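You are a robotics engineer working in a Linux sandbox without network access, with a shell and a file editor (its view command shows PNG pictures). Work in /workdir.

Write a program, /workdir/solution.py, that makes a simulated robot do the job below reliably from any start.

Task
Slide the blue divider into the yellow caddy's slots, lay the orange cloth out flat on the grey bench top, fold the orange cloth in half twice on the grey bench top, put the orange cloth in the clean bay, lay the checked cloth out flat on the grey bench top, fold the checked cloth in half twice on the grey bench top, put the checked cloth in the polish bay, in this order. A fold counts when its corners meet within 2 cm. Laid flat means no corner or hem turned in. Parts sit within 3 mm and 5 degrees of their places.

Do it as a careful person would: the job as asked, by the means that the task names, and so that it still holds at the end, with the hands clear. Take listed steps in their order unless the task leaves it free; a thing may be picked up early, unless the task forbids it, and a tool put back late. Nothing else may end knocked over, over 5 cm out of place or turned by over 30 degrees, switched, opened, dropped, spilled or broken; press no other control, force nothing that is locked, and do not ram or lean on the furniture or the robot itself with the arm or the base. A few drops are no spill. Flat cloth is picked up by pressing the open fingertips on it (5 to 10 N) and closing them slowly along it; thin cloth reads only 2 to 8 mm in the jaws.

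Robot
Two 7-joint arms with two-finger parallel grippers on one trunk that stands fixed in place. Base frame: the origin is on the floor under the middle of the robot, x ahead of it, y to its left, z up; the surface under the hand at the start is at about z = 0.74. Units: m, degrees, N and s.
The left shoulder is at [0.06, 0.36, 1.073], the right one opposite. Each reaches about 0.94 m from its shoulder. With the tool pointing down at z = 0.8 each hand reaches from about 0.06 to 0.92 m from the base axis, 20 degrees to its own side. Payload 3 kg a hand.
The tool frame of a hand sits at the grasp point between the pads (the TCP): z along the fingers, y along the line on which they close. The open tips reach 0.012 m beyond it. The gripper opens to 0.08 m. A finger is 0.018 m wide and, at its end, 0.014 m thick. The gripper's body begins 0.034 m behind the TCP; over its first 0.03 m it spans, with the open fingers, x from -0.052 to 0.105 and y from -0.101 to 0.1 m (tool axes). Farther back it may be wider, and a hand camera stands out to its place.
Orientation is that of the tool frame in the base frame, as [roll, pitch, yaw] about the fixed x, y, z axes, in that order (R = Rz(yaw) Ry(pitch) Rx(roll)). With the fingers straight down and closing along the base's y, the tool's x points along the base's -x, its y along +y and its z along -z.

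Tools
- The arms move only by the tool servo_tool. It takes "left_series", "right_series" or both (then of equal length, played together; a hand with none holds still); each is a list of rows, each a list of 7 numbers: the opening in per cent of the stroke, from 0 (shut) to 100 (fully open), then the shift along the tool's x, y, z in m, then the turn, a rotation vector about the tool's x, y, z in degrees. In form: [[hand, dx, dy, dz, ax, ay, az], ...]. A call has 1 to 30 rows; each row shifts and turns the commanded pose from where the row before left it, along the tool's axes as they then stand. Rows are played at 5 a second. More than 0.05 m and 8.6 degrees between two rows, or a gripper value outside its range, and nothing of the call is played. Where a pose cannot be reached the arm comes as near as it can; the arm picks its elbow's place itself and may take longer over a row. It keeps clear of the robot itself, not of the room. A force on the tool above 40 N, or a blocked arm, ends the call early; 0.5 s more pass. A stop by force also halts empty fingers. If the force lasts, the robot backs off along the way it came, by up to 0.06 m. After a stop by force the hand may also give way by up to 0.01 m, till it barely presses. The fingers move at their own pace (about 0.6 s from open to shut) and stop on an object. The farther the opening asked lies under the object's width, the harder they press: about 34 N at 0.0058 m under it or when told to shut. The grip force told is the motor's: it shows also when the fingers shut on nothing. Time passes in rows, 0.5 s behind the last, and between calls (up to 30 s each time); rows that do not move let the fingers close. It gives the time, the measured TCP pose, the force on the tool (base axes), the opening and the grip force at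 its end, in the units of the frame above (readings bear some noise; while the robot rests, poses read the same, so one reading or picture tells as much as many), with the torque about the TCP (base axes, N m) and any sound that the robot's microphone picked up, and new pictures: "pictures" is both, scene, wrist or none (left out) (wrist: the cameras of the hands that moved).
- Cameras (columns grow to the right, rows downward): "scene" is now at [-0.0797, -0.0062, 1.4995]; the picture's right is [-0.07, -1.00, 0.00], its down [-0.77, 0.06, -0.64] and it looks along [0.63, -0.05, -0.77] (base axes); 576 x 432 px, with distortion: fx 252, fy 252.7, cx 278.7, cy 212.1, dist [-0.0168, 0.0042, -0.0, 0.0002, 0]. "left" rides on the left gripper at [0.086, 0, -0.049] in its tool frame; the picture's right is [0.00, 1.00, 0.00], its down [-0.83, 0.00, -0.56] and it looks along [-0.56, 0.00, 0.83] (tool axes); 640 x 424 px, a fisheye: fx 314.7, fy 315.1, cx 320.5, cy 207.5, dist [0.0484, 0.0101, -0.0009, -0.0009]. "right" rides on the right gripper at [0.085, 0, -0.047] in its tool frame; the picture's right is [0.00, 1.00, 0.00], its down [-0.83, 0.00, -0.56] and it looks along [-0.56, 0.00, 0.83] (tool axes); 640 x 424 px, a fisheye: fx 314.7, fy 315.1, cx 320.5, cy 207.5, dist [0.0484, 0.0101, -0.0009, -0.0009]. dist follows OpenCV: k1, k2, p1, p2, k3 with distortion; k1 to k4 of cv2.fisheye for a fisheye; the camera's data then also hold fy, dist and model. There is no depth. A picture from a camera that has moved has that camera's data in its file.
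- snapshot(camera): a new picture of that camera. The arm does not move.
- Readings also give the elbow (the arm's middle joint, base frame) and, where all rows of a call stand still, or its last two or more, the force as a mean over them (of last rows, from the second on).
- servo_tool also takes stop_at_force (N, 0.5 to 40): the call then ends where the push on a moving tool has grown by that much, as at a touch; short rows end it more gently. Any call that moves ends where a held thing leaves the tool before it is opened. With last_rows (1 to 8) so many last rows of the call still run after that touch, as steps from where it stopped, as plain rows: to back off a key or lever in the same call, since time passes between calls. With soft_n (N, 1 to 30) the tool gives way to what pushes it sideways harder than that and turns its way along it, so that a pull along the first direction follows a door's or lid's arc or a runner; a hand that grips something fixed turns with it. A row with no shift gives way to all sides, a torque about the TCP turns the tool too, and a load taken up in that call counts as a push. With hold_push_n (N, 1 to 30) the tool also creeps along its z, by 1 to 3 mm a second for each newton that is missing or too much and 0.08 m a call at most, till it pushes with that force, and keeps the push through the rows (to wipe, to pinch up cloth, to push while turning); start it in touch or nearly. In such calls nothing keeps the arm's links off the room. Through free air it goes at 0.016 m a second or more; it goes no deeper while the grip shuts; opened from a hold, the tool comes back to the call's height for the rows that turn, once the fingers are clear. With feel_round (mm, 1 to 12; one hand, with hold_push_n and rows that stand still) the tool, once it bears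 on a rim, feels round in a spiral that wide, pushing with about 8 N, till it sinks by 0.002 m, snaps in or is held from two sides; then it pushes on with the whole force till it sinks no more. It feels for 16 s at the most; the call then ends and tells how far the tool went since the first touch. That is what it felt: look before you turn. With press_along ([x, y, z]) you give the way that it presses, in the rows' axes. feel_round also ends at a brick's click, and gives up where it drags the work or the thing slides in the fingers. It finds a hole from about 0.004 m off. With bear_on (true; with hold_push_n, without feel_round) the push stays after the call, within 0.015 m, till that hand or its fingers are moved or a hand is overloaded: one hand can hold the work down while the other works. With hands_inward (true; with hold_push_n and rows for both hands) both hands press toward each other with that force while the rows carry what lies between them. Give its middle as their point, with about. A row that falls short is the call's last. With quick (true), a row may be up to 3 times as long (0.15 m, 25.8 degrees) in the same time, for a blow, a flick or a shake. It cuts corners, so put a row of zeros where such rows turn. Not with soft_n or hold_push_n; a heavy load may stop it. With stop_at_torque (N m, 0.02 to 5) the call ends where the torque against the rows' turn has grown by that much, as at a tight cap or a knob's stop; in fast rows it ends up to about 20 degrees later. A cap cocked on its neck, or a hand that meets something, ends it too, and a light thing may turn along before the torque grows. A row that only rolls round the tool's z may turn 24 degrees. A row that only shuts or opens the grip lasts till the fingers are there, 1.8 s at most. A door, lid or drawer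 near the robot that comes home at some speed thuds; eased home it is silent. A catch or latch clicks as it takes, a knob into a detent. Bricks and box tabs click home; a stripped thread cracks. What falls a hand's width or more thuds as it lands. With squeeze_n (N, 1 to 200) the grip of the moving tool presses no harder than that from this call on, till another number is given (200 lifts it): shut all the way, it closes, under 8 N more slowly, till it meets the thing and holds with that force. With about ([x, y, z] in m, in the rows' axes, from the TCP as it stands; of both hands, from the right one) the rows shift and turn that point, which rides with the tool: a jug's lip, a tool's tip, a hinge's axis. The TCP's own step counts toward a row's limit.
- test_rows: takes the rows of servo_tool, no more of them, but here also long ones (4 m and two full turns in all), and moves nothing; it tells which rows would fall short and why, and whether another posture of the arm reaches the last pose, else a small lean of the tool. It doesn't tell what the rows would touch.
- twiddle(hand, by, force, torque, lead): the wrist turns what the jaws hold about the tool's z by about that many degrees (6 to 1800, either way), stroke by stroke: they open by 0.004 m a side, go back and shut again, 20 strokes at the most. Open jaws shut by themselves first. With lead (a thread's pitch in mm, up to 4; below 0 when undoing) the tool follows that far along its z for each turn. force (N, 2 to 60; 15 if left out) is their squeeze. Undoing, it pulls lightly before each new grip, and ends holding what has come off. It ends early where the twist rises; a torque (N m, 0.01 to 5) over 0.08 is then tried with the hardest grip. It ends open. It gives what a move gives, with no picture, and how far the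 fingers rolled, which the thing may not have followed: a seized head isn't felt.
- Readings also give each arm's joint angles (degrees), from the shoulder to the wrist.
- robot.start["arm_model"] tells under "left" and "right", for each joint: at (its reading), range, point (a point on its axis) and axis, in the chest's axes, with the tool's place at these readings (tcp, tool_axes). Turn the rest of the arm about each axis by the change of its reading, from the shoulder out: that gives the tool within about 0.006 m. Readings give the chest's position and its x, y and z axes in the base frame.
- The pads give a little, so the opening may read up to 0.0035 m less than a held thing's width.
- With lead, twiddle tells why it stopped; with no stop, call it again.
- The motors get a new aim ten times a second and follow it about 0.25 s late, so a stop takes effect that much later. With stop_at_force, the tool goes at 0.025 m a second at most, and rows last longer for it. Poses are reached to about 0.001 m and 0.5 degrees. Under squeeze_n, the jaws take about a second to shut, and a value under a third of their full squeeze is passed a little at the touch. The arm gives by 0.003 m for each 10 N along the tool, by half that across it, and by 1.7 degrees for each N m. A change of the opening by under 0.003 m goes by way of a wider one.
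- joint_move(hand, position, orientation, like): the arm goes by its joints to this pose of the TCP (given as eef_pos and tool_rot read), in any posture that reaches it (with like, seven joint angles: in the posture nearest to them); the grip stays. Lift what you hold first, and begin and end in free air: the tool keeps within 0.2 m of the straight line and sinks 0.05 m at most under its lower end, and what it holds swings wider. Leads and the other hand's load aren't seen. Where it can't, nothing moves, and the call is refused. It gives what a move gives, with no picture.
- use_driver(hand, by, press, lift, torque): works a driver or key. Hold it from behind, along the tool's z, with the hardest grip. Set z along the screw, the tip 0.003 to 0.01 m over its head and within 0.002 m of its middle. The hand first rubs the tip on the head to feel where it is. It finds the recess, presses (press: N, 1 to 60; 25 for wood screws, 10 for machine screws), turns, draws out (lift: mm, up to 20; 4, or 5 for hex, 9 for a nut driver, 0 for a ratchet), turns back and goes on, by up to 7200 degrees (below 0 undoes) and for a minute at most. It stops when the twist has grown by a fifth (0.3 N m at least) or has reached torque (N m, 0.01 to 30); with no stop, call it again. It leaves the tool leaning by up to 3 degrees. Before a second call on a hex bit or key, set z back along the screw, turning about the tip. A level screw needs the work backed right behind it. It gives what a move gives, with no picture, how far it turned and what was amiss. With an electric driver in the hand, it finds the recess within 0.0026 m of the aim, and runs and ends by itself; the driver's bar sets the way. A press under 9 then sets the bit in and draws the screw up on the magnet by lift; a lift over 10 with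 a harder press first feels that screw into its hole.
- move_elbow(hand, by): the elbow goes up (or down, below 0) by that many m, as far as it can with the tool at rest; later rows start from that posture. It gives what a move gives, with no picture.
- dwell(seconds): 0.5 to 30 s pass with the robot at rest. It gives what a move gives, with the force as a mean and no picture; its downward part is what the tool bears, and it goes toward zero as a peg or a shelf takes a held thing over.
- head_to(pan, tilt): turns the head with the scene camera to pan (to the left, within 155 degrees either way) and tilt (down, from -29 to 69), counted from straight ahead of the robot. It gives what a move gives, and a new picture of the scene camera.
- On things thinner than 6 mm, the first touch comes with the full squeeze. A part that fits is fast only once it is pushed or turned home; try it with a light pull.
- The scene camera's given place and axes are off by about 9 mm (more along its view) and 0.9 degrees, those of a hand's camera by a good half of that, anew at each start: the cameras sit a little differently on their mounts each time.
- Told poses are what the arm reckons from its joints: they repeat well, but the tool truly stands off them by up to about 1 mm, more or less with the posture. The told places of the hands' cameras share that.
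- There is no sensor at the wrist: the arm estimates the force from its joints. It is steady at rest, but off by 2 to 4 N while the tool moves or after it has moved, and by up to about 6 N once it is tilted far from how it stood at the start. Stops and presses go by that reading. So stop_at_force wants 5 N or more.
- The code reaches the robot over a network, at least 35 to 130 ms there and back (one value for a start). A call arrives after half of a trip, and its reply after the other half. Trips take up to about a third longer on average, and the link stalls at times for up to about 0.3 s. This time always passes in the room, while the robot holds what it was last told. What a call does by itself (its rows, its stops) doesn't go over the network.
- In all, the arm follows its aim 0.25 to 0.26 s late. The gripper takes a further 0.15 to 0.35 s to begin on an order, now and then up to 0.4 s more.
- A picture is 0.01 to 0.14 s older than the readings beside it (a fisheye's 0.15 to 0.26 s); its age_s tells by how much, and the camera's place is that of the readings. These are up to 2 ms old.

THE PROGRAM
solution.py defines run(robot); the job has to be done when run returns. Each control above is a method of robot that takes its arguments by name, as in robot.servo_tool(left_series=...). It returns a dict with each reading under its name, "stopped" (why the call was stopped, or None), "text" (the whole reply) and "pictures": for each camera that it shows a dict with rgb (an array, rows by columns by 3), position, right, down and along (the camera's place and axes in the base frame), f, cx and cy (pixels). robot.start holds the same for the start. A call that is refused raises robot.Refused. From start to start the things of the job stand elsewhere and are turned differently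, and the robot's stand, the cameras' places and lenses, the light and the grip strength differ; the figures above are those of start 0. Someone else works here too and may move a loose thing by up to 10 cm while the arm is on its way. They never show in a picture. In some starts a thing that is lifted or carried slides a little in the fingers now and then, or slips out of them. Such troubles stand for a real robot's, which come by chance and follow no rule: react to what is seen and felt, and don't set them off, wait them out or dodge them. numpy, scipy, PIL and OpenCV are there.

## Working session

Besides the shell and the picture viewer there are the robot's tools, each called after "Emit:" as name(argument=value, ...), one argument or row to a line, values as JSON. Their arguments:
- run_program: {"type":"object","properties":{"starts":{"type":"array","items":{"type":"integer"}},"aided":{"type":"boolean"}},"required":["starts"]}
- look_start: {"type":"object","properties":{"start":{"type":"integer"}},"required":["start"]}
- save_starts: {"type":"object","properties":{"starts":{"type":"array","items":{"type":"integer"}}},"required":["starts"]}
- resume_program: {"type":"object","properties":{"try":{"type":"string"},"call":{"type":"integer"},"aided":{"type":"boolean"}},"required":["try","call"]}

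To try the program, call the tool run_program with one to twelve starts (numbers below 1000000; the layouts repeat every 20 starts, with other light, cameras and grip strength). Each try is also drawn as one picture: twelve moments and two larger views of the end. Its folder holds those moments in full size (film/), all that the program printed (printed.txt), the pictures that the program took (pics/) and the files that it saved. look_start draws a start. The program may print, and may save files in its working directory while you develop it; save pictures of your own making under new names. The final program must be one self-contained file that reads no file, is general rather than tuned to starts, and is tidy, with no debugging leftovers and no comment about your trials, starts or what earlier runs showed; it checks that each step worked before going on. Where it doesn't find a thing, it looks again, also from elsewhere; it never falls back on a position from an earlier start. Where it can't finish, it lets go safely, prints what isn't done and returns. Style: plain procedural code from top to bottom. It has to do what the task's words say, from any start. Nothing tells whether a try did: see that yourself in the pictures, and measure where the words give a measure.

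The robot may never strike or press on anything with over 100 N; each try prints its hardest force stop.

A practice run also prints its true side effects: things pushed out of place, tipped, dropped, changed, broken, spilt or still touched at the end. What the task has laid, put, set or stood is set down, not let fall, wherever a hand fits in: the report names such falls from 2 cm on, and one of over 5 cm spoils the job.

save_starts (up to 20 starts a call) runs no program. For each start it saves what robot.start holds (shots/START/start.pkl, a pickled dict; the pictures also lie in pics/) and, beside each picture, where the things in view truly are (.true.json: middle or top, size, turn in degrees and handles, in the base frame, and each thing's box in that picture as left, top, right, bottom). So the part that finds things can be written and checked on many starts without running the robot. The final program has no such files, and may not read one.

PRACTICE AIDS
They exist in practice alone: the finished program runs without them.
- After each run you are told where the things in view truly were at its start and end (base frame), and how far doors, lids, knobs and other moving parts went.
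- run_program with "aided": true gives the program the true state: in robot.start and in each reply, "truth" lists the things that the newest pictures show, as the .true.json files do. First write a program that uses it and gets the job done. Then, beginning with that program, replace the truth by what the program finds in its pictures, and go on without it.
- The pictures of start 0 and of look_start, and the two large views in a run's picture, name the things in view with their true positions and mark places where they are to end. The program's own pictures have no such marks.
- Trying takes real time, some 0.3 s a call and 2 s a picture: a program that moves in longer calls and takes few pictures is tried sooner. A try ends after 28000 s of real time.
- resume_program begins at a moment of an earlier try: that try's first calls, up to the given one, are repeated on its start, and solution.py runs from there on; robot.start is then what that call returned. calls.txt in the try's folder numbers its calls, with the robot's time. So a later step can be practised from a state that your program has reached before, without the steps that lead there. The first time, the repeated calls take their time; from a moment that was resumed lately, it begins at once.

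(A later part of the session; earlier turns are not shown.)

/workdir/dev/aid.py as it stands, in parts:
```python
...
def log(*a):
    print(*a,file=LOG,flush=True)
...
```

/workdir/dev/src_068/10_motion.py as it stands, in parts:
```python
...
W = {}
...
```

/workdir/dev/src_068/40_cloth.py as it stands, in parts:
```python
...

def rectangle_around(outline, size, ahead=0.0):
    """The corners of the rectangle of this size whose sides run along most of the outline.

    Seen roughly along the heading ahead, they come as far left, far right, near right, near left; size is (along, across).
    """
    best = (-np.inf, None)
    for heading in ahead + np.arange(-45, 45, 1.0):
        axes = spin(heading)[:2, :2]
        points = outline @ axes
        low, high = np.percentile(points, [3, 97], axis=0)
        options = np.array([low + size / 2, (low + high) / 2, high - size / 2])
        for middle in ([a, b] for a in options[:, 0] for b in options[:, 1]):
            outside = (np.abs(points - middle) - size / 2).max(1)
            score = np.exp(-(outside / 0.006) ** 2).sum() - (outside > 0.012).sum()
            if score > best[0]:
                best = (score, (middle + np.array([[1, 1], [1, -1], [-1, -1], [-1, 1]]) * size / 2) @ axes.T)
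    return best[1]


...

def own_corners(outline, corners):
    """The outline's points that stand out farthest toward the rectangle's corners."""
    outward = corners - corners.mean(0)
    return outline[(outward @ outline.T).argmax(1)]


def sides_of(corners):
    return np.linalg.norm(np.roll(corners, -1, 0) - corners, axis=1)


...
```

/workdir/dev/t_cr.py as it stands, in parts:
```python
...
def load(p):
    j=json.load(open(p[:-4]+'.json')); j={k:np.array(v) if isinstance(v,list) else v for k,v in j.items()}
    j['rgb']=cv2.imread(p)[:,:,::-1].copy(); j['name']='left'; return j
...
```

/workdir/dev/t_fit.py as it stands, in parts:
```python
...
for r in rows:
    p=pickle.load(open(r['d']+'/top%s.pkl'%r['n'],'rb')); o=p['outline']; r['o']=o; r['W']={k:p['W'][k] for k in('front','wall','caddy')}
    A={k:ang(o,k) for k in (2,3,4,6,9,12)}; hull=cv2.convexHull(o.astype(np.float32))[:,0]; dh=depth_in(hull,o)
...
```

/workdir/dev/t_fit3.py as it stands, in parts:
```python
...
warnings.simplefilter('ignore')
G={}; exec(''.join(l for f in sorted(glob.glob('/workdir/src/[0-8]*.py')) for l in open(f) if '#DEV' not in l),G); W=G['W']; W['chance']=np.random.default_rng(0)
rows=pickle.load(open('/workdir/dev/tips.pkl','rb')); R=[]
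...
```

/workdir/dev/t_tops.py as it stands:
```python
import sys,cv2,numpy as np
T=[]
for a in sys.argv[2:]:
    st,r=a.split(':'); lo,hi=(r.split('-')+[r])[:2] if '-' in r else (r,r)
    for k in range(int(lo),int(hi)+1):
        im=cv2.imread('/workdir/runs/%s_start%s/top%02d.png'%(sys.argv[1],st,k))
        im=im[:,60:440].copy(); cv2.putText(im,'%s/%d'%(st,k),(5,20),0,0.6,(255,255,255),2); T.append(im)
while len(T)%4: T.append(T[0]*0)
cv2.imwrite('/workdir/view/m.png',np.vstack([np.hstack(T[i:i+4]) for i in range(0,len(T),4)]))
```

```bash
cd /workdir && for r in 045 062 067; do python3 dev/t_f6.py $r; done 2>&1 | cut -c1-130; grep -h "^FOLDED" runs/06[278]_start*/log.txt | python3 -c "
import sys,re,numpy as np
R=[]
for l in sys.stdin:
    q=[float(x) for x in re.search(r'quad \[(.*?)\]',l).group(1).split()]
    m=re.search(r'PAIRS \[(.*?)\]',l)
    if not m: continue
    p=[float(x) for x in m.group(1).split()]
    if p[5]<200 and max(q)<200: R.append((p[5],l.split()[1],l.split()[3],l.split()[5],q))
for r in sorted(R): print(r)
"
```

```text
045 112 ora ['3.5', '4.4'] | gath u +136 -133 v  +7  +8 | drag u +113 -117 v  -4  -2 | clos u +107 -104 v  -3  +1 | hang 41 12.
045 112 che ['3.7', '4.8'] | gath u +136 -136 v +10  +1 | drag u +110 -121 v  -1  -8 | clos u  +99 -109 v  +1  -4 | hang 22 16.
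045 113 ora ['3.8', '3.4'] | gath u +137 -137 v +11  +5 | drag u +125 -130 v -15 -14 | clos u +116 -117 v -11  -7 | hang 33 30.
045 113 ora ['3.4', '4.9'] | gath u +136 -135 v  +7 +10 | drag u +118 -119 v  -6  -3 | clos u  +98 -109 v  -1  -1 | hang 24 20.
045 114 ora ['3.3', '3.7'] | gath u +135 -136 v  +9  +8 | drag u +114 -121 v  -3  -4 | clos u +108 -105 v  -3  +2 | hang 43 24.
045 116 ora ['5.4', '4.6'] | gath u +139 -133 v  +8  +8 | drag u +132 -122 v -22  -6 | clos u +109 -108 v  -7  -2 | hang 20 11.
045 117 ora ['3.1', '4.5'] | gath u +134 -136 v +13  +2 | drag u +109 -122 v  -1  -8 | clos u +105 -106 v  -0  -2 | hang 35 13.
045 117 che ['3.4', '3.9'] | gath u +134 -135 v +11  +6 | drag u +114 -120 v  -3  -5 | clos u +101  -96 v  +2  +5 | hang 25 26.
045 118 ora ['3.7', '4.3'] | gath u +138 -134 v  +8 +10 | drag u +116 -119 v  -4  -2 | clos u +105 -107 v  -0  -1 | hang 22 16.
045 119 ora ['3.4', '4.2'] | gath u +137 -136 v +11  +6 | drag u +125 -121 v -13  -6 | clos u +110 -107 v  -5  -1 | hang 20 13.
045 119 che ['3.3', '4.2'] | gath u +133 -133 v +10  +9 | drag u +110 -114 v  -4  -1 | clos u +103 -108 v  -3  -0 | hang 41 16.
045 121 ora ['3.4', '4.1'] | gath u +136 -134 v  +6  +8 | drag u +125 -117 v -17  -4 | clos u +109 -106 v  -8  -1 | hang 17 13.
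045 121 che ['3.1', '3.8'] | gath u +139 -133 v  +5  +7 | drag u +131 -118 v -23  -5 | clos u +111 -105 v  -9  -1 | hang 30 17.
045 122 ora ['3.2', '4.0'] | gath u +138 -135 v  +7  +4 | drag u +120 -122 v -11 -11 | clos u +108 -110 v  -5  -6 | hang 26 10.
045 123 ora ['3.2', '4.0'] | gath u +138 -135 v  +8  +9 | drag u +117 -115 v  -6  +1 | clos u +109 -106 v  -3  +4 | hang 58 14.
062 124 ora ['3.7', '4.4'] | gath u +134 -134 v  +7 +10 | drag u +114 -118 v  -6  -3 | clos u +109 -105 v  -5  +1 | hang 38 9.
062 125 ora ['2.9', '3.8'] | gath u +137 -135 v  +7  +9 | drag u +112 -121 v  -3  -3 | clos u +110 -107 v  -3  +2 | hang 27 10.
062 125 che ['3.2', '4.1'] | gath u +135 -134 v  +2  +9 | drag u +116 -121 v -11  -9 | clos u +106 -106 v  -6  -3 | hang 54 15.
062 126 ora ['6.2', '3.9'] | gath u +140 -133 v  +8  +7 | drag u +122 -120 v  -9  -8 | clos u +109 -108 v  -3  -4 | hang 19 10.
062 126 che ['3.2', '5.1'] | gath u +137 -132 v  +3 +12 | drag u +134 -121 v -28  -5 | clos u +125 -121 v -22  -6 | hang 54 11.
062 127 ora ['7.0', '4.1'] | gath u +136 -135 v +12  +6 | drag u +116 -121 v  -0  -4 | clos u +107 -108 v  +2  +1 | hang 15 9.
062 128 ora ['5.3', '3.3'] | gath u +131 -136 v  +3  +5 | drag u +124 -126 v -18 -10 | clos u +114 -116 v -13  -5 | hang 34 36.
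062 129 ora ['6.7', '3.6'] | gath u +135 -135 v  +8  +7 | drag u +125 -124 v -15  -7 | clos u +107 -110 v  -9  -7 | hang 56 23.
062 129 ora ['4.0', '4.4'] | gath u +137 -134 v  +9  +7 | drag u +118 -124 v  -6  -9 | clos u +105 -108 v  -1  -2 | hang 15 14.
062 130 ora ['6.1', '3.8'] | gath u +137 -135 v +10  +5 | drag u +123 -127 v  -9 -11 | clos u +110 -108 v  -3  -2 | hang 27 11.
062 130 che ['5.0', '4.0'] | gath u +137 -134 v  +7  +7 | drag u +117 -116 v  -7  -2 | clos u +110 -105 v  -4  +0 | hang 23 13.
062 130 che ['3.4', '3.4'] | gath u +138 -135 v  +9 +10 | drag u +125 -132 v -11 -17 | clos u +115 -115 v  -7  -8 | hang 31 21.
062 131 ora ['3.3', '3.3'] | gath u +133 -136 v +14  +9 | drag u +130 -133 v -19 -22 | clos u +123 -125 v -15 -18 | hang 54 12.
062 131 ora ['3.4', '3.7'] | gath u +138 -133 v  +6 +12 | drag u +117 -112 v  -8  +3 | clos u +106 -107 v  -4  +4 | hang 31 12.
062 132 ora ['5.7', '3.8'] | gath u +136 -135 v  +9  +6 | drag u +117 -119 v  -5  -4 | clos u +108 -106 v  -3  +0 | hang 33 9.
062 133 ora ['3.4', '4.0'] | gath u +137 -136 v  +9  +2 | drag u +121 -123 v  -9 -12 | clos u +110 -108 v  -5  -7 | hang 16 14.
062 133 che ['3.4', '3.8'] | gath u +138 -137 v  +9  +2 | drag u +131 -132 v -24 -23 | clos u +110 -133 v -11 -25 | hang 51 62.
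062 133 che ['3.6', '4.8'] | gath u +137 -136 v +11  +3 | drag u +126 -130 v -17 -17 | clos u +109 -118 v  -8 -14 | hang 48 47.
062 134 ora ['3.6', '4.8'] | gath u +136 -136 v  +7  +5 | drag u +121 -126 v -13 -10 | clos u +109 -107 v  -7  -3 | hang 38 13.
062 134 che ['3.6', '4.0'] | gath u +138 -134 v  +7  +8 | drag u +116 -113 v  -3  +1 | clos u +107 -106 v  -1  +1 | hang 22 12.
062 135 ora ['3.0', '3.7'] | gath u +137 -137 v +11  +6 | drag u +131 -128 v -21 -13 | clos u +124 -116 v -17  -8 | hang 29 17.
067 136 ora ['6.0', '5.0'] | gath u +137 -133 v +11  +7 | drag u +112 -116 v  +1  +1 | clos u +109 -104 v  +0  +3 | hang 37 9.
067 136 che ['6.7', '3.8'] | gath u +136 -137 v +19  +3 | drag u +116 -124 v  -0  -9 | clos u +109 -107 v  +2  -1 | hang 26 10.
067 137 ora ['3.2', '4.2'] | gath u +137 -135 v  +4  +5 | drag u +116 -113 v  -6  -3 | clos u  +97 -108 v  -1  -2 | hang 30 17.
067 137 ora ['3.4', '6.6'] | gath u +136 -132 v  +8  +7 | drag u +114 -119 v  -5  -9 | clos u +100 -107 v  +0  -4 | hang 30 24.
067 138 ora ['3.7', '10.6'] | gath u +138 -137 v +12  +9 | drag u +130 -135 v -17 -19 | clos u +120 -129 v -12 -16 | hang 68 89.
067 138 ora ['6.7', '5.1'] | gath u +137 -135 v  +7 +10 | drag u +111 -112 v  -1  +3 | clos u +102 -107 v  +1  +3 | hang 23 10.
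067 138 che ['6.9', '3.9'] | gath u +135 -131 v  +7  +6 | drag u +112 -111 v  -2  -0 | clos u +104 -107 v  -1  -0 | hang 49 10.
067 139 ora ['3.7', '4.6'] | gath u +135 -136 v  +7 +10 | drag u +110 -114 v  -1  +2 | clos u +108 -105 v  -1  +4 | hang 20 10.
067 139 che ['3.7', '4.3'] | gath u +137 -134 v  +6  +2 | drag u +115 -116 v  -6  -7 | clos u  +99  -89 v  -1  +6 | hang 35 29.
067 139 che ['3.8', '3.8'] | gath u +135 -135 v  -2  +6 | drag u +112 -116 v -15  -3 | clos u +100  -98 v  -9  +3 | hang 62 34.
067 139 che ['3.6', '4.1'] | gath u +136 -135 v  +8  +1 | drag u +119 -126 v  -7 -16 | clos u  +92 -105 v  +5  -7 | hang 53 34.
067 140 ora ['3.2', '4.8'] | gath u +137 -135 v +11  +8 | drag u +115 -117 v  -2  +0 | clos u  +92  -95 v  +7  +7 | hang 68 19.
067 140 che ['3.2', '4.0'] | gath u +138 -133 v  +6  +8 | drag u +117 -114 v  -6  -2 | clos u +104 -106 v  -1  -2 | hang 38 23.
067 141 ora ['3.2', '5.8'] | gath u +137 -135 v  +9  +4 | drag u +115 -118 v  -3  -5 | clos u  +93 -107 v  +6  -1 | hang 34 28.
067 141 che ['3.4', '4.1'] | gath u +137 -133 v  +8  +5 | drag u +113 -112 v  -4  +1 | clos u +102  -93 v  -0  +6 | hang 31 22.
067 141 che ['3.8', '5.4'] | gath u +137 -134 v  +8  +3 | drag u +121 -124 v -12 -11 | clos u +102  -92 v  -2  +6 | hang 43 20.
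067 142 ora ['3.4', '3.6'] | gath u +136 -133 v  +2  +9 | drag u +112 -114 v -10  +0 | clos u  +97  -98 v  -5  +6 | hang 22 31.
067 142 ora ['5.5', '3.8'] | gath u +136 -133 v +11  +5 | drag u +112 -116 v  -1  -3 | clos u +106  -97 v  +1  +3 | hang 41 17.
067 142 ora ['4.8', '3.8'] | gath u +137 -131 v  +6  +7 | drag u +113 -113 v  -4  +1 | clos u +107  -96 v  -3  +7 | hang 34 21.
067 142 che ['6.2', '5.3'] | gath u +136 -133 v  +5  +4 | drag u +115 -118 v  -9  -5 | clos u +105  -89 v  -7  +6 | hang 44 29.
067 142 che ['3.1', '4.1'] | gath u +135 -131 v  +4  -2 | drag u +113 -117 v -11  -9 | clos u +103 -105 v  -5  -5 | hang 57 30.
067 143 ora ['3.3', '4.0'] | gath u +139 -136 v  +8 +12 | drag u +121 -118 v -10  -3 | clos u  +91 -104 v  +5  +1 | hang 31 28.
067 143 ora ['5.9', '4.0'] | gath u +135 -135 v  +7  +8 | drag u +127 -124 v -23  -8 | clos u +107 -114 v  -9  -6 | hang 45 22.
067 143 che ['6.3', '3.0'] | gath u +137 -135 v  +7 +10 | drag u +123 -133 v -13 -15 | clos u +113 -107 v -10  -2 | hang 69 28.
067 144 ora ['3.6', '11.7'] | gath u +137 -138 v +10 +11 | drag u +133 -130 v -21 -16 | clos u +114 -117 v  -9  -9 | hang 24 18.
067 144 che ['4.8', '4.1'] | gath u +137 -126 v +11  -0 | drag u +115 -108 v  -0  -7 | clos u +107  -97 v  +3  -7 | hang 31 28.
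067 145 ora ['3.6', '7.2'] | gath u +135 -136 v  +9  +5 | drag u +112 -115 v  -2  -3 | clos u  +99 -105 v  +1  +1 | hang 35 24.
067 145 che ['5.8', '7.7'] | gath u +136 -130 v  +3  +1 | drag u +111 -112 v  -5 -10 | clos u  +92 -101 v  +4  -7 | hang 46 41.
067 145 che ['5.0', '4.3'] | gath u +138 -134 v  +6  +8 | drag u +116 -114 v  -7  +1 | clos u +108 -105 v  -4  +2 | hang 42 10.
067 146 ora ['6.2', '2.2', '2.2', '2.2'] | gath u +138 -131 v  +9  +2 | drag u +129 -124 v -39 -48 | clos u +128 -124 v -38 -48 | 
067 146 ora ['6.6', '4.2'] | gath u +135 -136 v +11  +2 | drag u +112 -117 v  +1  -3 | clos u +107 -105 v  +1  -2 | hang 21 18.
067 146 che ['5.3', '7.5'] | gath u +137 -136 v +10  +5 | drag u +116 -119 v  -4  -4 | clos u  +93 -108 v  +6  -0 | hang 39 22.
067 147 ora ['3.2', '4.4'] | gath u +137 -135 v +10  +8 | drag u +115 -117 v  -0  -1 | clos u  +92  -97 v  +8  +5 | hang 29 25.
067 147 che ['3.2', '3.6'] | gath u +135 -136 v  +8  +5 | drag u +115 -116 v  -6  -3 | clos u  +97  -93 v  +1  +0 | hang 34 24.
067 147 che ['3.2', '6.8'] | gath u +135 -136 v  +9  +2 | drag u +119 -120 v -11  -7 | clos u  +94 -113 v  +2  -5 | hang 35 41.
(8.0, 'True', '5', '2', [137.0, 140.0, 136.0, 141.0])
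(9.0, 'True', '4', '2', [136.0, 137.0, 136.0, 141.0])
(9.0, 'True', '4', '2', [137.0, 138.0, 138.0, 142.0])
(9.0, 'True', '5', '2', [135.0, 137.0, 135.0, 140.0])
(9.0, 'True', '5', '2', [135.0, 138.0, 136.0, 142.0])
(9.0, 'True', '6', '2', [134.0, 136.0, 138.0, 142.0])
(9.0, 'True', '6', '3', [136.0, 136.0, 142.0, 145.0])
(10.0, 'True', '4', '2', [137.0, 139.0, 137.0, 139.0])
(10.0, 'True', '5', '2', [137.0, 139.0, 143.0, 142.0])
(10.0, 'True', '5', '3', [134.0, 137.0, 138.0, 142.0])
(10.0, 'True', '6', '3', [134.0, 135.0, 138.0, 142.0])
(10.0, 'True', '6', '3', [135.0, 136.0, 140.0, 142.0])
(10.0, 'True', '6', '3', [138.0, 139.0, 139.0, 144.0])
(10.0, 'True', '7', '3', [135.0, 139.0, 141.0, 144.0])
(11.0, 'True', '4', '2', [137.0, 141.0, 138.0, 140.0])
(11.0, 'True', '5', '3', [137.0, 135.0, 136.0, 143.0])
(11.0, 'True', '6', '3', [138.0, 139.0, 139.0, 143.0])
(12.0, 'False', '6', '2', [138.0, 137.0, 136.0, 144.0])
(12.0, 'False', '6', '3', [138.0, 136.0, 138.0, 145.0])
(12.0, 'False', '7', '2', [131.0, 136.0, 143.0, 144.0])
(12.0, 'True', '5', '3', [135.0, 141.0, 141.0, 141.0])
(13.0, 'False', '6', '2', [137.0, 139.0, 142.0, 145.0])
(13.0, 'True', '4', '3', [133.0, 138.0, 138.0, 141.0])
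(14.0, 'True', '5', '3', [136.0, 137.0, 139.0, 142.0])
(14.0, 'True', '6', '3', [134.0, 138.0, 137.0, 143.0])
(15.0, 'False', '7', '3', [136.0, 138.0, 140.0, 148.0])
(17.0, 'False', '8', '4', [134.0, 137.0, 138.0, 149.0])
(17.0, 'True', '4', '3', [133.0, 140.0, 141.0, 143.0])
(17.0, 'True', '4', '3', [135.0, 135.0, 139.0, 142.0])
(17.0, 'True', '9', '2', [131.0, 139.0, 144.0, 143.0])
(18.0, 'True', '10', '2', [134.0, 136.0, 143.0, 145.0])
(18.0, 'True', '12', '2', [133.0, 136.0, 138.0, 144.0])
(19.0, 'True', '9', '3', [133.0, 138.0, 143.0, 142.0])
(20.0, 'True', '8', '4', [133.0, 136.0, 140.0, 142.0])
(21.0, 'False', '8', '2', [138.0, 139.0, 139.0, 157.0])
(21.0, 'True', '10', '3', [133.0, 135.0, 142.0, 143.0])
(22.0, 'False', '13', '3', [137.0, 141.0, 139.0, 150.0])
(22.0, 'True', '13', '4', [134.0, 139.0, 148.0, 141.0])
(22.0, 'True', '5', '3', [133.0, 135.0, 135.0, 147.0])
(23.0, 'False', '10', '3', [136.0, 138.0, 137.0, 149.0])
(23.0, 'True', '6', '3', [138.0, 143.0, 141.0, 142.0])
(24.0, 'False', '7', '4', [136.0, 139.0, 139.0, 149.0])
(24.0, 'True', '9', '4', [134.0, 138.0, 141.0, 144.0])
(24.0, 'True', '9', '5', [133.0, 137.0, 143.0, 141.0])
(25.0, 'True', '13', '4', [132.0, 134.0, 145.0, 148.0])
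(28.0, 'False', '15', '7', [130.0, 136.0, 148.0, 146.0])
(28.0, 'False', '8', '5', [136.0, 133.0, 135.0, 150.0])
(28.0, 'True', '11', '8', [132.0, 136.0, 142.0, 148.0])
(28.0, 'True', '6', '2', [136.0, 140.0, 140.0, 142.0])
(29.0, 'False', '17', '12', [136.0, 135.0, 142.0, 157.0])
(29.0, 'False', '20', '8', [137.0, 137.0, 145.0, 154.0])
(30.0, 'True', '12', '3', [133.0, 136.0, 144.0, 148.0])
(31.0, 'False', '10', '4', [135.0, 136.0, 134.0, 152.0])
(34.0, 'False', '17', '6', [135.0, 135.0, 143.0, 157.0])
(34.0, 'False', '17', '7', [135.0, 136.0, 149.0, 147.0])
(36.0, 'False', '10', '4', [137.0, 133.0, 130.0, 160.0])
(41.0, 'False', '22', '14', [131.0, 136.0, 155.0, 155.0])
(41.0, 'False', '25', '11', [133.0, 137.0, 157.0, 153.0])
(47.0, 'False', '31', '19', [130.0, 145.0, 153.0, 154.0])
(62.0, 'False', '27', '21', [159.0, 136.0, 134.0, 165.0])
(89.0, 'False', '31', '28', [126.0, 172.0, 167.0, 128.0])
(97.0, 'False', '35', '24', [134.0, 175.0, 179.0, 125.0])
```

```bash
cd /workdir && python3 - <<'E'
import glob,re,numpy as np
R=[]
for f in sorted(glob.glob('runs/06[278]_start*/log.txt')):
    fl=None;cur=None
    for l in open(f):
        if 'flat?' in l: fl=l.strip()[6:80]
        if l.startswith('FOLDED'):
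            q=[float(x) for x in re.search(r'quad \[(.*?)\]',l).group(1).split()]
            m=re.search(r'PAIRS \[(.*?)\]',l)
            if not m: continue
            p=[float(x) for x in m.group(1).split()]
            if p[5]>200:
                cur=[p[1],f[5:17],l.split()[1],l.split()[3],l.split()[5],[int(x) for x in q],fl,None]; R.append(cur)
            elif cur: cur[-1]=p[5]
for r in sorted(R,key=lambda r:r[0]): print(*r)
E
```

```text
2.0 067_start145 True 7 3 [133, 270, 136, 278] blunt 4.7 stray 6.3 [267. 277. 273. 267.] true [9. 7. 2. 2.] 24.0
3.0 067_start138 True 5 3 [133, 273, 134, 280] blunt 4.4 stray 4.9 [272. 272. 272. 264.] true [4. 4. 4. 4.] 89.0
3.0 067_start138 True 8 3 [134, 270, 137, 280] blunt 4.9 stray 3.2 [271. 275. 271. 271.] true [5. 3. 2. 2.] 10.0
3.0 067_start144 True 6 3 [135, 274, 136, 279] blunt 5.2 stray 2.5 [269. 275. 275. 273.] true [2. 4. 1. 2.] 18.0
3.0 068_start200 True 5 4 [134, 273, 136, 277] blunt 6.6 stray 5.8 [272. 271. 273. 270.] true [6. 5. 3. 3.] 8.0
3.0 068_start211 True 6 3 [134, 277, 138, 278] blunt 5.5 stray 3.3 [269. 271. 271. 272.] true [5. 2. 3. 5.] 11.0
4.0 062_start126 True 5 3 [134, 275, 136, 276] blunt 5.2 stray 3.2 [270. 266. 270. 275.] true [2. 7. 2. 2.] None
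4.0 062_start126 True 8 8 [137, 259, 133, 278] blunt 5.2 stray 3.2 [270. 266. 270. 275.] true [2. 7. 2. 2.] 11.0
4.0 062_start127 True 6 3 [135, 276, 136, 277] blunt 5.9 stray 5.0 [269. 269. 274. 276.] true [2. 5. 3. 1.] None
4.0 062_start133 True 5 3 [135, 277, 137, 275] blunt 6.4 stray 2.3 [271. 273. 275. 276.] true [3. 4. 3. 2.] 14.0
4.0 062_start133 True 7 4 [134, 278, 140, 276] blunt 4.1 stray 3.7 [273. 274. 274. 274.] true [2. 4. 1. 2.] 62.0
4.0 062_start133 True 4 3 [135, 279, 138, 278] blunt 4.3 stray 2.9 [268. 271. 277. 276.] true [2. 4. 2. 1.] 47.0
4.0 062_start134 True 7 7 [137, 271, 133, 279] blunt 5.4 stray 4.9 [268. 272. 268. 271.] true [9. 7. 4. 6.] 12.0
4.0 067_start136 True 7 4 [134, 279, 133, 276] blunt 6.7 stray 3.4 [269. 274. 273. 273.] true [5. 2. 3. 3.] 10.0
4.0 067_start140 True 6 2 [134, 275, 136, 277] blunt 4.5 stray 2.5 [272. 275. 272. 271.] true [5. 2. 2. 3.] 19.0
4.0 067_start146 True 6 3 [136, 275, 132, 278] blunt 5.4 stray 2.4 [274. 269. 274. 268.] true [2. 4. 3. 3.] 18.0
4.0 068_start202 True 8 4 [139, 273, 133, 279] blunt 5.5 stray 4.2 [266. 273. 274. 267.] true [8. 1. 4. 2.] 9.0
4.0 068_start205 True 6 4 [138, 276, 135, 279] blunt 5.5 stray 4.1 [269. 271. 273. 273.] true [5. 4. 2. 2.] 9.0
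4.0 068_start209 True 6 3 [136, 276, 138, 275] blunt 6.4 stray 3.0 [267. 272. 271. 274.] true [7. 3. 1. 3.] 97.0
5.0 062_start127 True 8 5 [134, 265, 135, 278] blunt 5.9 stray 5.0 [269. 269. 274. 276.] true [2. 5. 3. 1.] None
5.0 062_start127 True 9 8 [134, 263, 133, 278] blunt 5.9 stray 5.0 [269. 269. 274. 276.] true [2. 5. 3. 1.] 9.0
5.0 062_start129 True 5 3 [136, 274, 131, 275] blunt 6.4 stray 3.1 [273. 269. 269. 273.] true [7. 2. 3. 4.] 14.0
5.0 062_start134 True 6 2 [134, 274, 136, 277] blunt 6.5 stray 2.8 [270. 271. 274. 276.] true [3. 6. 2. 3.] 13.0
5.0 062_start135 True 5 3 [135, 275, 135, 275] blunt 5.5 stray 3.7 [271. 272. 272. 275.] true [3. 4. 2. 2.] 17.0
5.0 067_start137 True 8 3 [136, 271, 138, 280] blunt 5.0 stray 4.0 [269. 276. 273. 268.] true [7. 4. 4. 2.] 17.0
5.0 067_start143 True 7 3 [134, 271, 136, 278] blunt 6.2 stray 2.9 [270. 271. 270. 274.] true [4. 5. 3. 1.] 28.0
5.0 067_start143 True 8 6 [132, 267, 137, 283] blunt 6.3 stray 3.4 [268. 267. 272. 272.] true [1. 3. 4. 0.] 28.0
5.0 067_start147 True 6 2 [132, 272, 138, 279] blunt 3.2 stray 2.1 [270. 276. 274. 271.] true [4. 2. 1. 5.] 25.0
5.0 068_start203 True 9 5 [139, 272, 135, 281] blunt 6.2 stray 4.0 [263. 274. 275. 274.] true [2. 3. 5. 1.] 12.0
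6.0 062_start126 True 5 3 [136, 272, 134, 277] blunt 5.6 stray 2.8 [266. 271. 274. 272.] true [7. 8. 5. 1.] 10.0
6.0 062_start130 True 6 3 [133, 273, 137, 278] blunt 7.2 stray 4.0 [269. 272. 276. 272.] true [4. 9. 2. 1.] 11.0
6.0 062_start131 True 7 2 [137, 274, 134, 279] blunt 6.3 stray 4.6 [271. 274. 274. 268.] true [7. 2. 3. 2.] 12.0
6.0 067_start143 True 6 3 [135, 268, 134, 282] blunt 4.8 stray 3.9 [267. 267. 271. 268.] true [5. 7. 2. 2.] 22.0
6.0 067_start143 True 8 4 [134, 277, 138, 282] blunt 6.3 stray 3.4 [268. 267. 272. 272.] true [1. 3. 4. 0.] None
7.0 062_start130 True 8 3 [137, 277, 139, 281] blunt 5.0 stray 2.8 [271. 272. 276. 273.] true [3. 2. 2. 2.] None
7.0 062_start130 True 9 5 [136, 270, 139, 283] blunt 5.0 stray 2.8 [271. 272. 276. 273.] true [3. 2. 2. 2.] 21.0
7.0 067_start141 True 5 2 [136, 276, 135, 276] blunt 4.1 stray 2.3 [270. 273. 274. 273.] true [6. 3. 2. 2.] 28.0
7.0 067_start141 True 6 3 [136, 272, 138, 281] blunt 5.4 stray 3.8 [271. 272. 273. 272.] true [7. 8. 2. 0.] 20.0
7.0 068_start201 True 6 6 [138, 274, 131, 279] blunt 4.3 stray 3.4 [260. 268. 274. 271.] true [6. 6. 1. 2.] 17.0
8.0 062_start131 True 7 3 [134, 275, 135, 279] blunt 3.4 stray 4.0 [271. 271. 274. 267.] true [6. 4. 1. 2.] 12.0
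8.0 062_start132 True 8 3 [134, 270, 132, 281] blunt 6.8 stray 2.5 [272. 268. 273. 274.] true [4. 4. 3. 6.] 9.0
8.0 067_start146 True 4 3 [137, 278, 136, 275] blunt 4.7 stray 3.2 [268. 273. 274. 275.] true [3. 2. 1. 0.] 22.0
9.0 062_start130 True 8 3 [140, 273, 135, 284] blunt 5.8 stray 4.1 [274. 273. 274. 276.] true [2. 7. 2. 3.] 13.0
9.0 067_start145 True 5 5 [134, 273, 133, 276] blunt 5.8 stray 3.5 [272. 272. 272. 267.] true [3. 4. 2. 4.] 10.0
10.0 067_start139 True 5 3 [135, 275, 135, 277] blunt 3.8 stray 3.0 [271. 274. 276. 272.] true [2. 3. 2. 2.] 10.0
10.0 067_start141 True 6 4 [136, 276, 136, 278] blunt 5.5 stray 2.9 [266. 270. 276. 273.] true [6. 4. 2. 1.] 22.0
10.0 067_start142 True 7 3 [136, 274, 135, 277] blunt 5.9 stray 4.4 [271. 273. 272. 269.] true [5. 4. 4. 4.] 21.0
11.0 062_start124 True 7 3 [134, 275, 135, 277] blunt 4.4 stray 3.2 [268. 272. 276. 272.] true [3. 4. 1. 3.] 9.0
11.0 067_start136 True 5 2 [134, 275, 135, 277] blunt 5.7 stray 2.6 [270. 270. 275. 271.] true [5. 3. 5. 3.] 9.0
11.0 067_start137 True 8 4 [135, 272, 133, 280] blunt 6.6 stray 2.6 [271. 271. 270. 275.] true [1. 8. 1. 2.] 24.0
11.0 067_start147 True 7 4 [138, 273, 133, 281] blunt 7.0 stray 2.8 [270. 271. 272. 270.] true [13.  3.  1.  1.] 24.0
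12.0 062_start125 True 5 4 [133, 273, 134, 277] blunt 5.5 stray 2.9 [269. 273. 273. 277.] true [4. 3. 3. 8.] 10.0
12.0 067_start139 True 6 4 [135, 273, 136, 277] blunt 4.6 stray 3.3 [272. 271. 272. 274.] true [3. 6. 4. 1.] 34.0
12.0 067_start140 True 6 2 [136, 276, 135, 284] blunt 7.5 stray 4.0 [268. 270. 276. 269.] true [4. 7. 3. 1.] 23.0
14.0 067_start145 True 7 5 [136, 276, 135, 278] blunt 8.0 stray 2.5 [275. 269. 272. 275.] true [ 2.  5. 10.  5.] 41.0
14.0 067_start147 True 7 4 [132, 275, 137, 280] blunt 5.8 stray 5.0 [270. 273. 272. 270.] true [5. 4. 3. 5.] 41.0
15.0 062_start129 True 6 2 [133, 273, 135, 279] blunt 5.7 stray 3.0 [268. 269. 276. 273.] true [4. 7. 1. 7.] 23.0
15.0 067_start142 True 7 4 [136, 273, 137, 276] blunt 6.4 stray 4.1 [272. 274. 272. 274.] true [5. 5. 2. 5.] 31.0
15.0 067_start142 True 13 5 [134, 273, 133, 284] blunt 5.9 stray 3.1 [270. 269. 274. 271.] true [3. 9. 1. 3.] 17.0
16.0 062_start128 True 8 3 [134, 271, 134, 282] blunt 7.3 stray 2.8 [270. 272. 270. 273.] true [2. 3. 2. 6.] 36.0
17.0 062_start125 True 8 4 [134, 273, 138, 284] blunt 5.1 stray 2.8 [268. 269. 275. 272.] true [3. 7. 2. 4.] 15.0
17.0 067_start141 False 17 6 [133, 278, 139, 287] blunt 5.9 stray 4.6 [273. 271. 270. 271.] true [5. 3. 6. 2.] None
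17.0 067_start142 True 9 3 [135, 277, 138, 280] blunt 4.6 stray 3.2 [268. 271. 275. 272.] true [4. 6. 2. 6.] 29.0
18.0 067_start139 True 7 5 [132, 276, 139, 280] blunt 4.4 stray 3.4 [270. 272. 270. 272.] true [4. 3. 7. 3.] 29.0
18.0 067_start139 True 6 3 [136, 272, 137, 283] blunt 4.2 stray 5.3 [269. 273. 274. 273.] true [2. 3. 2. 2.] 34.0
20.0 067_start138 True 7 4 [136, 273, 135, 282] blunt 7.4 stray 4.8 [266. 268. 273. 271.] true [ 7. 16.  1.  4.] 10.0
20.0 067_start146 True 5 2 [132, 275, 132, 278] blunt 8.2 stray 2.1 [275. 271. 270. 274.] true [ 2.  1. 17.  4.] None
22.0 067_start137 False 15 5 [133, 276, 137, 287] blunt 7.9 stray 4.3 [270. 272. 270. 273.] true [6. 1. 2. 5.] None
23.0 067_start142 True 10 4 [136, 274, 132, 280] blunt 7.0 stray 5.0 [268. 267. 272. 272.] true [ 5.  4. 11. 11.] 30.0
25.0 067_start144 True 5 3 [136, 279, 135, 279] blunt 5.6 stray 3.4 [272. 268. 273. 276.] true [5. 5. 6. 3.] 28.0
27.0 067_start146 False 4 18 [121, 189, 212, 130] blunt 8.2 stray 2.1 [275. 271. 270. 274.] true [ 2.  1. 17.  4.] None
```

```bash
cd /workdir && cat > dev/t_box.py <<'E'
import sys,glob,pickle,re,os,numpy as np,cv2
G={}; exec(''.join(l for f in sorted(glob.glob('/workdir/src/[0-8]*.py')) for l in open(f) if '#DEV' not in l),G); W=G['W']
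R=[]
for f in sorted(glob.glob('/workdir/runs/06[278]_start*/log.txt')):
    L=open(f).read().split('\n'); d=os.path.dirname(f); S=[]
    for i,l in enumerate(L):
        if l.startswith('look'): n=l[4:6]
        if l.startswith('state'): S.append([n,float(l.split()[3]),L[i+1].split()[0] if L[i+1] else '',i])
    for k,(n,s,nx,i) in enumerate(S):
        if 0.45<s<=0.72 and nx!='slide':
            p=pickle.load(open(d+'/top%s.pkl'%n,'rb')); o=p['outline']; a,b=cv2.minAreaRect(o.astype(np.float32))[1]
            W.update(p['W']); tips=G['own_corners'](o,G['rectangle_around'](o,np.full(2,0.274)))
            R.append((G['area_of'](o)/a/b,d,n,s,np.round(1000*(0.274-G['sides_of'](tips))),[x[1] for x in S[k+1:k+5]]))
R.sort(key=lambda r:-r[0]); T=[]
for r in R[:40]:
    print('%.2f'%r[0],r[1][-12:],*r[2:])
    im=cv2.imread(r[1]+'/top%s.png'%r[2])[30:330,80:420].copy(); cv2.putText(im,'%.2f %.2f'%(r[0],r[3]),(5,20),0,0.6,(255,255,255),2); T.append(cv2.resize(im,(190,168),interpolation=cv2.INTER_AREA))
print(len(R))
cv2.imwrite('/workdir/view/m.png',np.vstack([np.hstack(T[i:i+8]) for i in range(0,len(T),8)]))
E
python3 dev/t_box.py
```

```text
0.95 062_start126 16 0.69 [69. 42. 60. 34.] [0.77, 0.77, 0.8, 0.97]
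0.95 067_start139 51 0.54 [  6. 129.   4. 129.] [0.83, 0.74, 0.99, 0.39]
0.95 067_start145 16 0.69 [11. 85. -2. 86.] [0.94, 0.79, 0.73, 0.9]
0.95 067_start146 32 0.67 [ 5. 95.  8. 94.] [0.94, 0.79, 0.78, 0.81]
0.95 067_start139 50 0.48 [  6. 153.   3. 145.] [0.54, 0.83, 0.74, 0.99]
0.95 062_start124 21 0.69 [10. 89. -8. 88.] [0.76, 0.77, 0.96, 0.76]
0.95 062_start128 09 0.6 [77. 60. 72. 47.] [0.62, 0.63, 0.47, 0.68]
0.94 067_start137 68 0.68 [19. 92. -2. 96.] [0.72, 0.81, 0.97, 0.78]
0.94 062_start128 08 0.69 [72. 16. 87.  9.] [0.6, 0.62, 0.63, 0.47]
0.94 062_start128 11 0.63 [72. 48. 76. 35.] [0.47, 0.68, 0.81, 0.75]
0.94 062_start126 12 0.61 [73. 65. 64. 62.] [0.71, 0.7, 0.71, 0.69]
0.94 062_start124 26 0.7 [11. 86. -8. 82.] [0.36, 0.67, 0.82, 0.84]
0.93 068_start207 07 0.62 [106.  15. 111.   2.] [0.69, 0.61, 0.62, 0.73]
0.93 068_start211 12 0.65 [ 13. 101.  -6.  97.] [0.62, 0.98]
0.93 062_start128 10 0.62 [71. 33. 82. 61.] [0.63, 0.47, 0.68, 0.81]
0.93 067_start137 19 0.71 [ 8. 88. -8. 85.] [0.76, 0.77, 0.97, 0.95]
0.93 068_start201 07 0.62 [98. 15. 92. 26.] [0.68, 0.7, 0.74, 0.75]
0.92 067_start137 69 0.72 [-1. 70.  7. 93.] [0.81, 0.97, 0.78, 0.88]
0.92 068_start211 08 0.62 [ 11. 100.  22. 105.] [0.75, 0.96, 0.63, 0.65]
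0.92 068_start200 06 0.67 [78. 52. 64. 41.] [0.93, 0.69, 0.97]
0.92 062_start128 07 0.69 [94. 21. 70.  1.] [0.69, 0.6, 0.62, 0.63]
0.92 067_start137 45 0.62 [ 95.  10. 108.  15.] [0.8, 0.84, 0.84, 0.62]
0.92 067_start143 68 0.72 [ 8. 93. -4. 89.] [0.68, 0.95, 0.95, 0.7]
0.92 068_start211 07 0.62 [ 97.  19. 110.  11.] [0.62, 0.75, 0.96, 0.63]
0.91 067_start137 44 0.62 [ 10. 106.  16.  96.] [0.62, 0.8, 0.84, 0.84]
0.91 068_start204 07 0.63 [101.  15.  97.  22.] [0.7, 0.7, 0.8, 0.79]
0.91 068_start204 08 0.7 [105.  10.  71.  11.] [0.7, 0.8, 0.79, 0.85]
0.90 068_start206 06 0.6 [82. 34. 98. 43.] [0.75, 0.75, 0.4, 0.81]
0.90 062_start132 26 0.57 [ 34. 101.  28. 102.] [0.85, 0.85]
0.90 068_start204 09 0.7 [71. 18. 85. 15.] [0.8, 0.79, 0.85]
0.89 068_start207 08 0.69 [113.  14.  75.   0.] [0.61, 0.62, 0.73, 0.95]
0.89 068_start201 08 0.68 [77. 11. 99.  6.] [0.7, 0.74, 0.75, 0.96]
0.89 067_start137 43 0.64 [ 23.  88.   9. 103.] [0.62, 0.62, 0.8, 0.84]
0.89 068_start205 06 0.58 [ 14. 139.   4.  98.] [0.83, 0.98]
0.89 068_start207 09 0.61 [94. 23. 99. 23.] [0.62, 0.73, 0.95]
0.89 062_start124 18 0.62 [ 11. 121.  -6.  95.] [0.93, 0.76, 0.69, 0.76]
0.88 062_start132 06 0.71 [  9.  53.  10. 107.] [0.88, 0.78, 0.98, 0.2]
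0.88 068_start207 10 0.62 [27. 86. 24. 97.] [0.73, 0.95]
0.87 062_start124 06 0.57 [104.  45. 104.  38.] [0.77, 0.74, 0.98, 0.18]
0.87 062_start127 25 0.67 [ 28.  72.  10. 104.] [0.88, 0.64]
121
```

View /workdir/view/m.png

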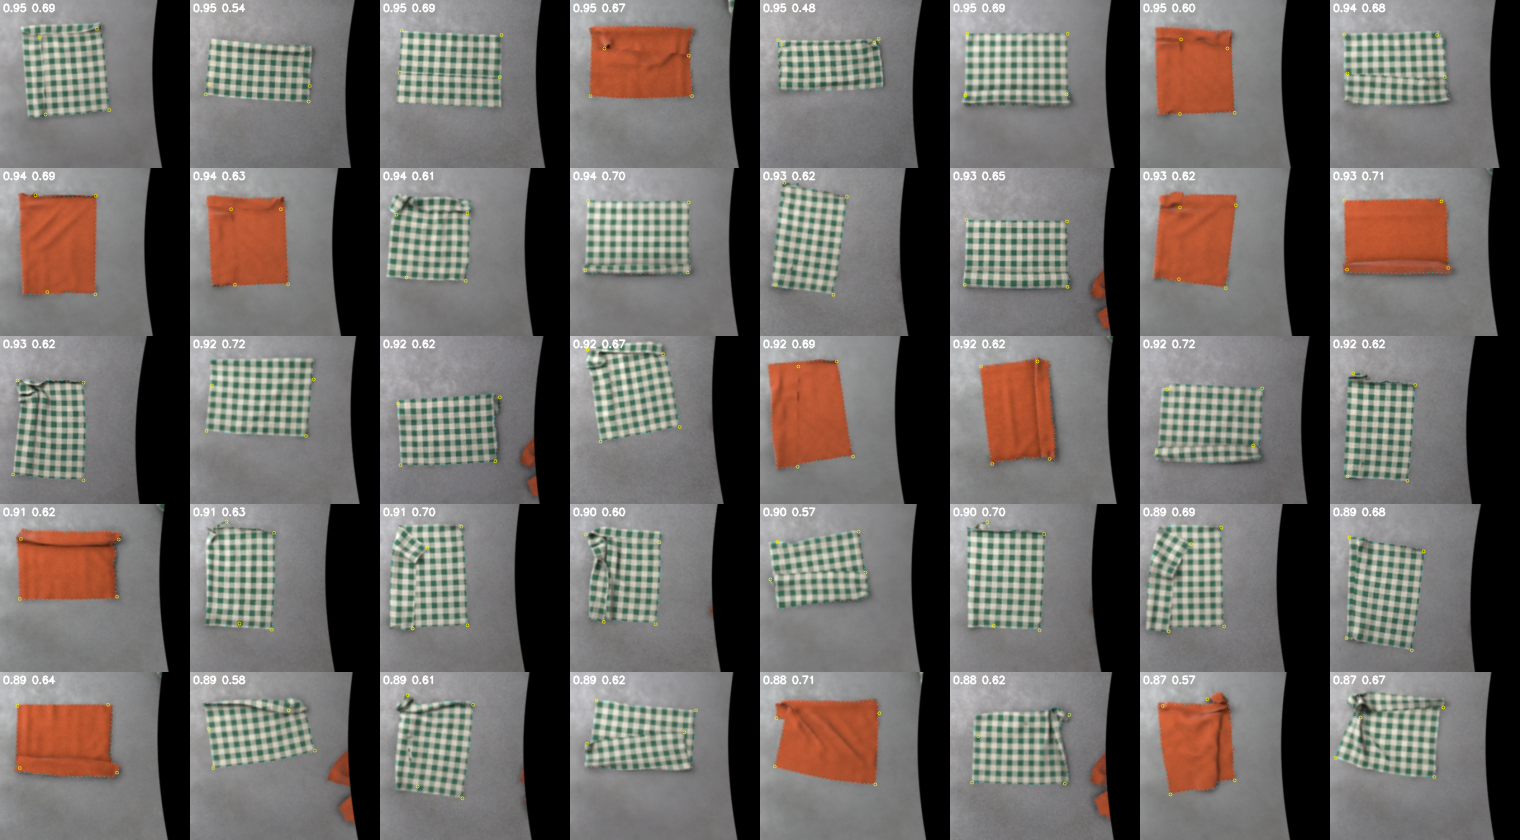

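```bash
cd /workdir && python3 - <<'E'
import glob,re,numpy as np
R=[]
for f in sorted(glob.glob('runs/06[278]_start*/log.txt')):
    L=open(f).read().split('\n')
    for i,l in enumerate(L):
        if l.startswith('state'): s=float(l.split()[3])
        if l.startswith('hems '): lack=[float(x) for x in re.search(r'\[(.*?)\]',l).group(1).split()]
        m=re.match(r'try hem (\d) off true \[(.*)\]',l)
        if m and s<=0.9:
            k=int(m.group(1)); off=max(float(x) for x in m.group(2).split())
            R.append((lack[k],lack[(k+2)%4],k,s,off))
R=np.array(R)
for k in (0,2,1,3):
    print('side',k)
    for lo,hi in ((-50,-4),(-4,0),(0,4),(4,8),(8,14),(14,25),(25,50)):
        x=R[(R[:,2]==k)&(R[:,0]>lo)&(R[:,0]<=hi)]
        print('  lack',lo,hi,'n',len(x),'true hem',(x[:,4]<18).sum(),'| other side lack of the false',x[x[:,4]>=18][:,1].astype(int).tolist())
E
```

```text
side 0
  lack -50 -4 n 0 true hem 0 | other side lack of the false []
  lack -4 0 n 0 true hem 0 | other side lack of the false []
  lack 0 4 n 3 true hem 2 | other side lack of the false [14]
  lack 4 8 n 8 true hem 7 | other side lack of the false [54]
  lack 8 14 n 5 true hem 1 | other side lack of the false [21, 24, 20, 17]
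  lack 14 25 n 4 true hem 2 | other side lack of the false [22, 37]
  lack 25 50 n 0 true hem 0 | other side lack of the false []
side 2
  lack -50 -4 n 8 true hem 0 | other side lack of the false [21, 13, 8, 6, 2, 13, 6, 66]
  lack -4 0 n 14 true hem 1 | other side lack of the false [8, 10, 10, 8, 6, 8, 5, 16, 10, 3, 0, 14, 12]
  lack 0 4 n 10 true hem 5 | other side lack of the false [9, 6, 11, 15, 3]
  lack 4 8 n 31 true hem 27 | other side lack of the false [22, 14, 18, 6]
  lack 8 14 n 22 true hem 16 | other side lack of the false [23, 23, 27, 18, 14, 26]
  lack 14 25 n 6 true hem 5 | other side lack of the false [14]
  lack 25 50 n 3 true hem 2 | other side lack of the false [36]
side 1
  lack -50 -4 n 0 true hem 0 | other side lack of the false []
  lack -4 0 n 0 true hem 0 | other side lack of the false []
  lack 0 4 n 1 true hem 0 | other side lack of the false [3]
  lack 4 8 n 2 true hem 1 | other side lack of the false [11]
  lack 8 14 n 4 true hem 2 | other side lack of the false [21, 21]
  lack 14 25 n 2 true hem 2 | other side lack of the false []
  lack 25 50 n 1 true hem 0 | other side lack of the false [43]
side 3
  lack -50 -4 n 0 true hem 0 | other side lack of the false []
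  lack -4 0 n 2 true hem 0 | other side lack of the false [22, 20]
  lack 0 4 n 2 true hem 1 | other side lack of the false [15]
  lack 4 8 n 2 true hem 0 | other side lack of the false [21, 22]
  lack 8 14 n 4 true hem 3 | other side lack of the false [19]
  lack 14 25 n 1 true hem 1 | other side lack of the false []
  lack 25 50 n 1 true hem 0 | other side lack of the false [38]
```

```bash
cd /workdir && grep -h "^survey" runs/068_start211/log.txt | cut -c1-120; sed -n '/^look10/,/^look13/p' runs/068_start211/log.txt | cut -c1-210; python3 dev/t_tops.py 068 211:10-13 ; cat dev/t_h.py | head -30; ls runs/068_start211 | head -30; ls runs/068_start211/film
```

```text
survey 0.16 [0.5753 0.25   0.031 ] true [0.575, 0.25, 0.767] front 0.347 wall -0.542 {'clean': np.float32(0.095), 'polis
look10 #88 t=207(924) elb 0.28 [35, 16, 2, 88, -19, 91, -51]
    seen che [[420, -231, 758], [689, -262, 741], [697, 14, 745], [420, 22, 741]] open 0.99 top 0.758 sides [271, 276, 277, 254]
state checked share 0.96 stalled 0 open 0.99
   flat? blunt 4.7 stray 5.8 [274. 273. 260. 270.] true [ 6.  3. 11.  2.]
hems [ 4.  6. 19.  6.] [ 0. 12. 25. 12.]
try hem 0 off true [7. 6.]
touch #90 t=214(935) | L [0.6563, -0.0059, 0.7542] F[1.1, 1.5, 3.0] w46.5 | R [0.6515, -0.2392, 0.7545] F[-0.6, 0.9, 3.0] w45.9 elb 0.24 [12, 40, -1, 113, 1, 28, -78]
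pinch #91 t=218(959) | L [0.6564, -0.006, 0.754] F[-0.6, -0.5, 7.7] w2.4 | R [0.652, -0.2388, 0.7543] F[-1.3, 1.0, 6.8] w2.4 elb 0.24 [12, 40, -1, 113, 1, 27, -78]
taut 0.243 #94 t=222(987) | L [0.5807, -0.0064, 1.0227] F[0.4, -3.0, 0.8] w2.4 | R [0.5799, -0.2481, 1.0227] F[-0.2, 2.6, -0.5] w2.4 elb 0.20 [9, 0, 3, 126, 0, 54, -78]
at edge #96 t=229(1034) | L [0.3601, -0.0031, 0.7899] F[2.4, -1.4, -2.2] w2.4 | R [0.3595, -0.2414, 0.7899] F[1.1, 2.1, -0.3] w2.4 elb 0.22 [10, 22, 5, 139, 10, 63, -82]
hem 0
look11 #101 t=237(1058) elb 0.23 [27, -1, 16, 110, -17, 88, -44]
    seen che [[523, -253, 741], [352, -258, 742], [357, 18, 743], [531, 14, 741]] open 0.66 top 0.757 sides [171, 276, 174, 267]
state checked share 0.63 stalled 0 open 0.66
slide
touch #103 t=244(1071) | L [0.5154, -0.0028, 0.7543] F[1.4, -1.3, 2.5] w19.8 | R [0.5129, -0.2347, 0.7542] F[-0.3, 0.5, 2.4] w19.5 elb 0.23 [11, 27, 3, 140, -6, 13, -70]
slid #104 t=249(1093) | L [0.6788, -0.0032, 0.7542] F[-1.0, 0.5, 6.0] w19.8 | R [0.678, -0.2347, 0.7543] F[-2.5, 0.3, 6.3] w19.5 elb 0.22 [8, 43, 3, 106, -4, 31, -75]
look12 #107 t=253(1104) elb 0.28 [30, 20, 7, 82, -22, 93, -52]
    seen che [[690, -256, 741], [515, -257, 742], [520, 19, 743], [694, 14, 741]] open 0.66 top 0.757 sides [175, 276, 174, 270]
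state checked share 0.65 stalled 0 open 0.66
score 4.90
pair [0.516 0.018] [ 0.515 -0.262] off true [4. 5.]
touch #109 t=259(1117) | L [0.5499, -0.0007, 0.7559] F[-1.8, 0.1, 6.1] w46.2 | R [0.5489, -0.2441, 0.7567] F[-1.3, 0.0, 8.9] w46.2 elb 0.23 [11, 29, 2, 134, -2, 17, -75]
pinch #110 t=265(1146) | L [0.5501, -0.0017, 0.7564] F[-0.3, -0.4, 11.6] w2.7 | R [0.5493, -0.2436, 0.7564] F[-0.6, 0.1, 10.5] w2.4 elb 0.23 [11, 29, 2, 134, -3, 16, -75]
taut 0.244 #113 t=269(1162) | L [0.58, -0.0053, 1.0213] F[0.9, 0.0, 1.2] w2.4 | R [0.5797, -0.2487, 1.0221] F[0.4, 1.1, 0.1] w2.1 elb 0.20 [4, 0, 8, 126, 0, 54, -78]
at edge #115 t=276(1192) | L [0.3593, -0.0034, 0.7931] F[1.8, -0.5, -1.0] w2.4 | R [0.3607, -0.2452, 0.7901] F[1.1, 1.2, -0.1] w2.1 elb 0.21 [4, 22, 11, 139, 7, 63, -81]
hem 9
look13 #120 t=284(1212) elb 0.24 [21, -1, 22, 110, -17, 88, -44]
import sys,re,glob,json,pickle,numpy as np
def C(l): return np.array(json.loads(re.search(r'(\[\[.*?\]\])',l).group(1)),float)
R=[]
for run in sys.argv[1].split(','):
  for f in sorted(glob.glob('/workdir/runs/%s_start*/log.txt'%run)):
    L=open(f).read().split('\n'); st=re.search(r'start(\d+)',f).group(1)
    front=pickle.load(open(f[:-7]+'top01.pkl','rb'))['W']['front']
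    for i,l in enumerate(L):
        if l.startswith('look'): look=l[4:6]
        if l.startswith('state'): share=l.split()[3]; nm=l.split()[1][:3]
        if l.startswith('try hem'): k=l.split()[2]
        if l.startswith('pinch'): w=re.findall(r' w([\d.]+)',l)
        if l.startswith('at edge'):
            x=np.mean([json.loads(p)[0] for p in re.findall(r'[LR] (\[.*?\])',l)]); w2=re.findall(r' w([\d.]+)',l)
            S=[m for m in L[i:i+40] if m.startswith('state')][:2]; c=[C(m) for m in L[i:i+40] if m.strip().startswith('seen')][:2]
            if len(S)<2: continue
            n=np.argsort(c[0][:,0])
            R.append((k,1000*(x-front),'%s %s/%s %s H%s %s x%3.0f w %s -> %s | low %s far %3.0f | %s %s'%(run,st,look,nm,k,share,1000*(x-front),'/'.join(w),'/'.join(w2),(c[0][n[:2],2]-740).astype(int).tolist(),c[0][n[2:],0].mean()-1000*front,S[0].split()[3],S[1].split()[3])))
for r in sorted(R): print(r[2])
calls.txt
film
film.png
log.txt
pics
printed.txt
solution.py
top01.pkl
top01.png
top02.pkl
top02.png
top03.pkl
top03.png
top04.pkl
top04.png
top05.pkl
top05.png
top06.pkl
top06.png
top07.pkl
top07.png
top08.pkl
top08.png
top09.pkl
top09.png
top10.pkl
top10.png
top11.pkl
top11.png
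top12.pkl
00_0s.png
01_28s.png
02_49s.png
03_74s.png
04_99s.png
05_118s.png
06_148s.png
07_182s.png
08_232s.png
09_293s.png
10_344s.png
11_420s.png
```

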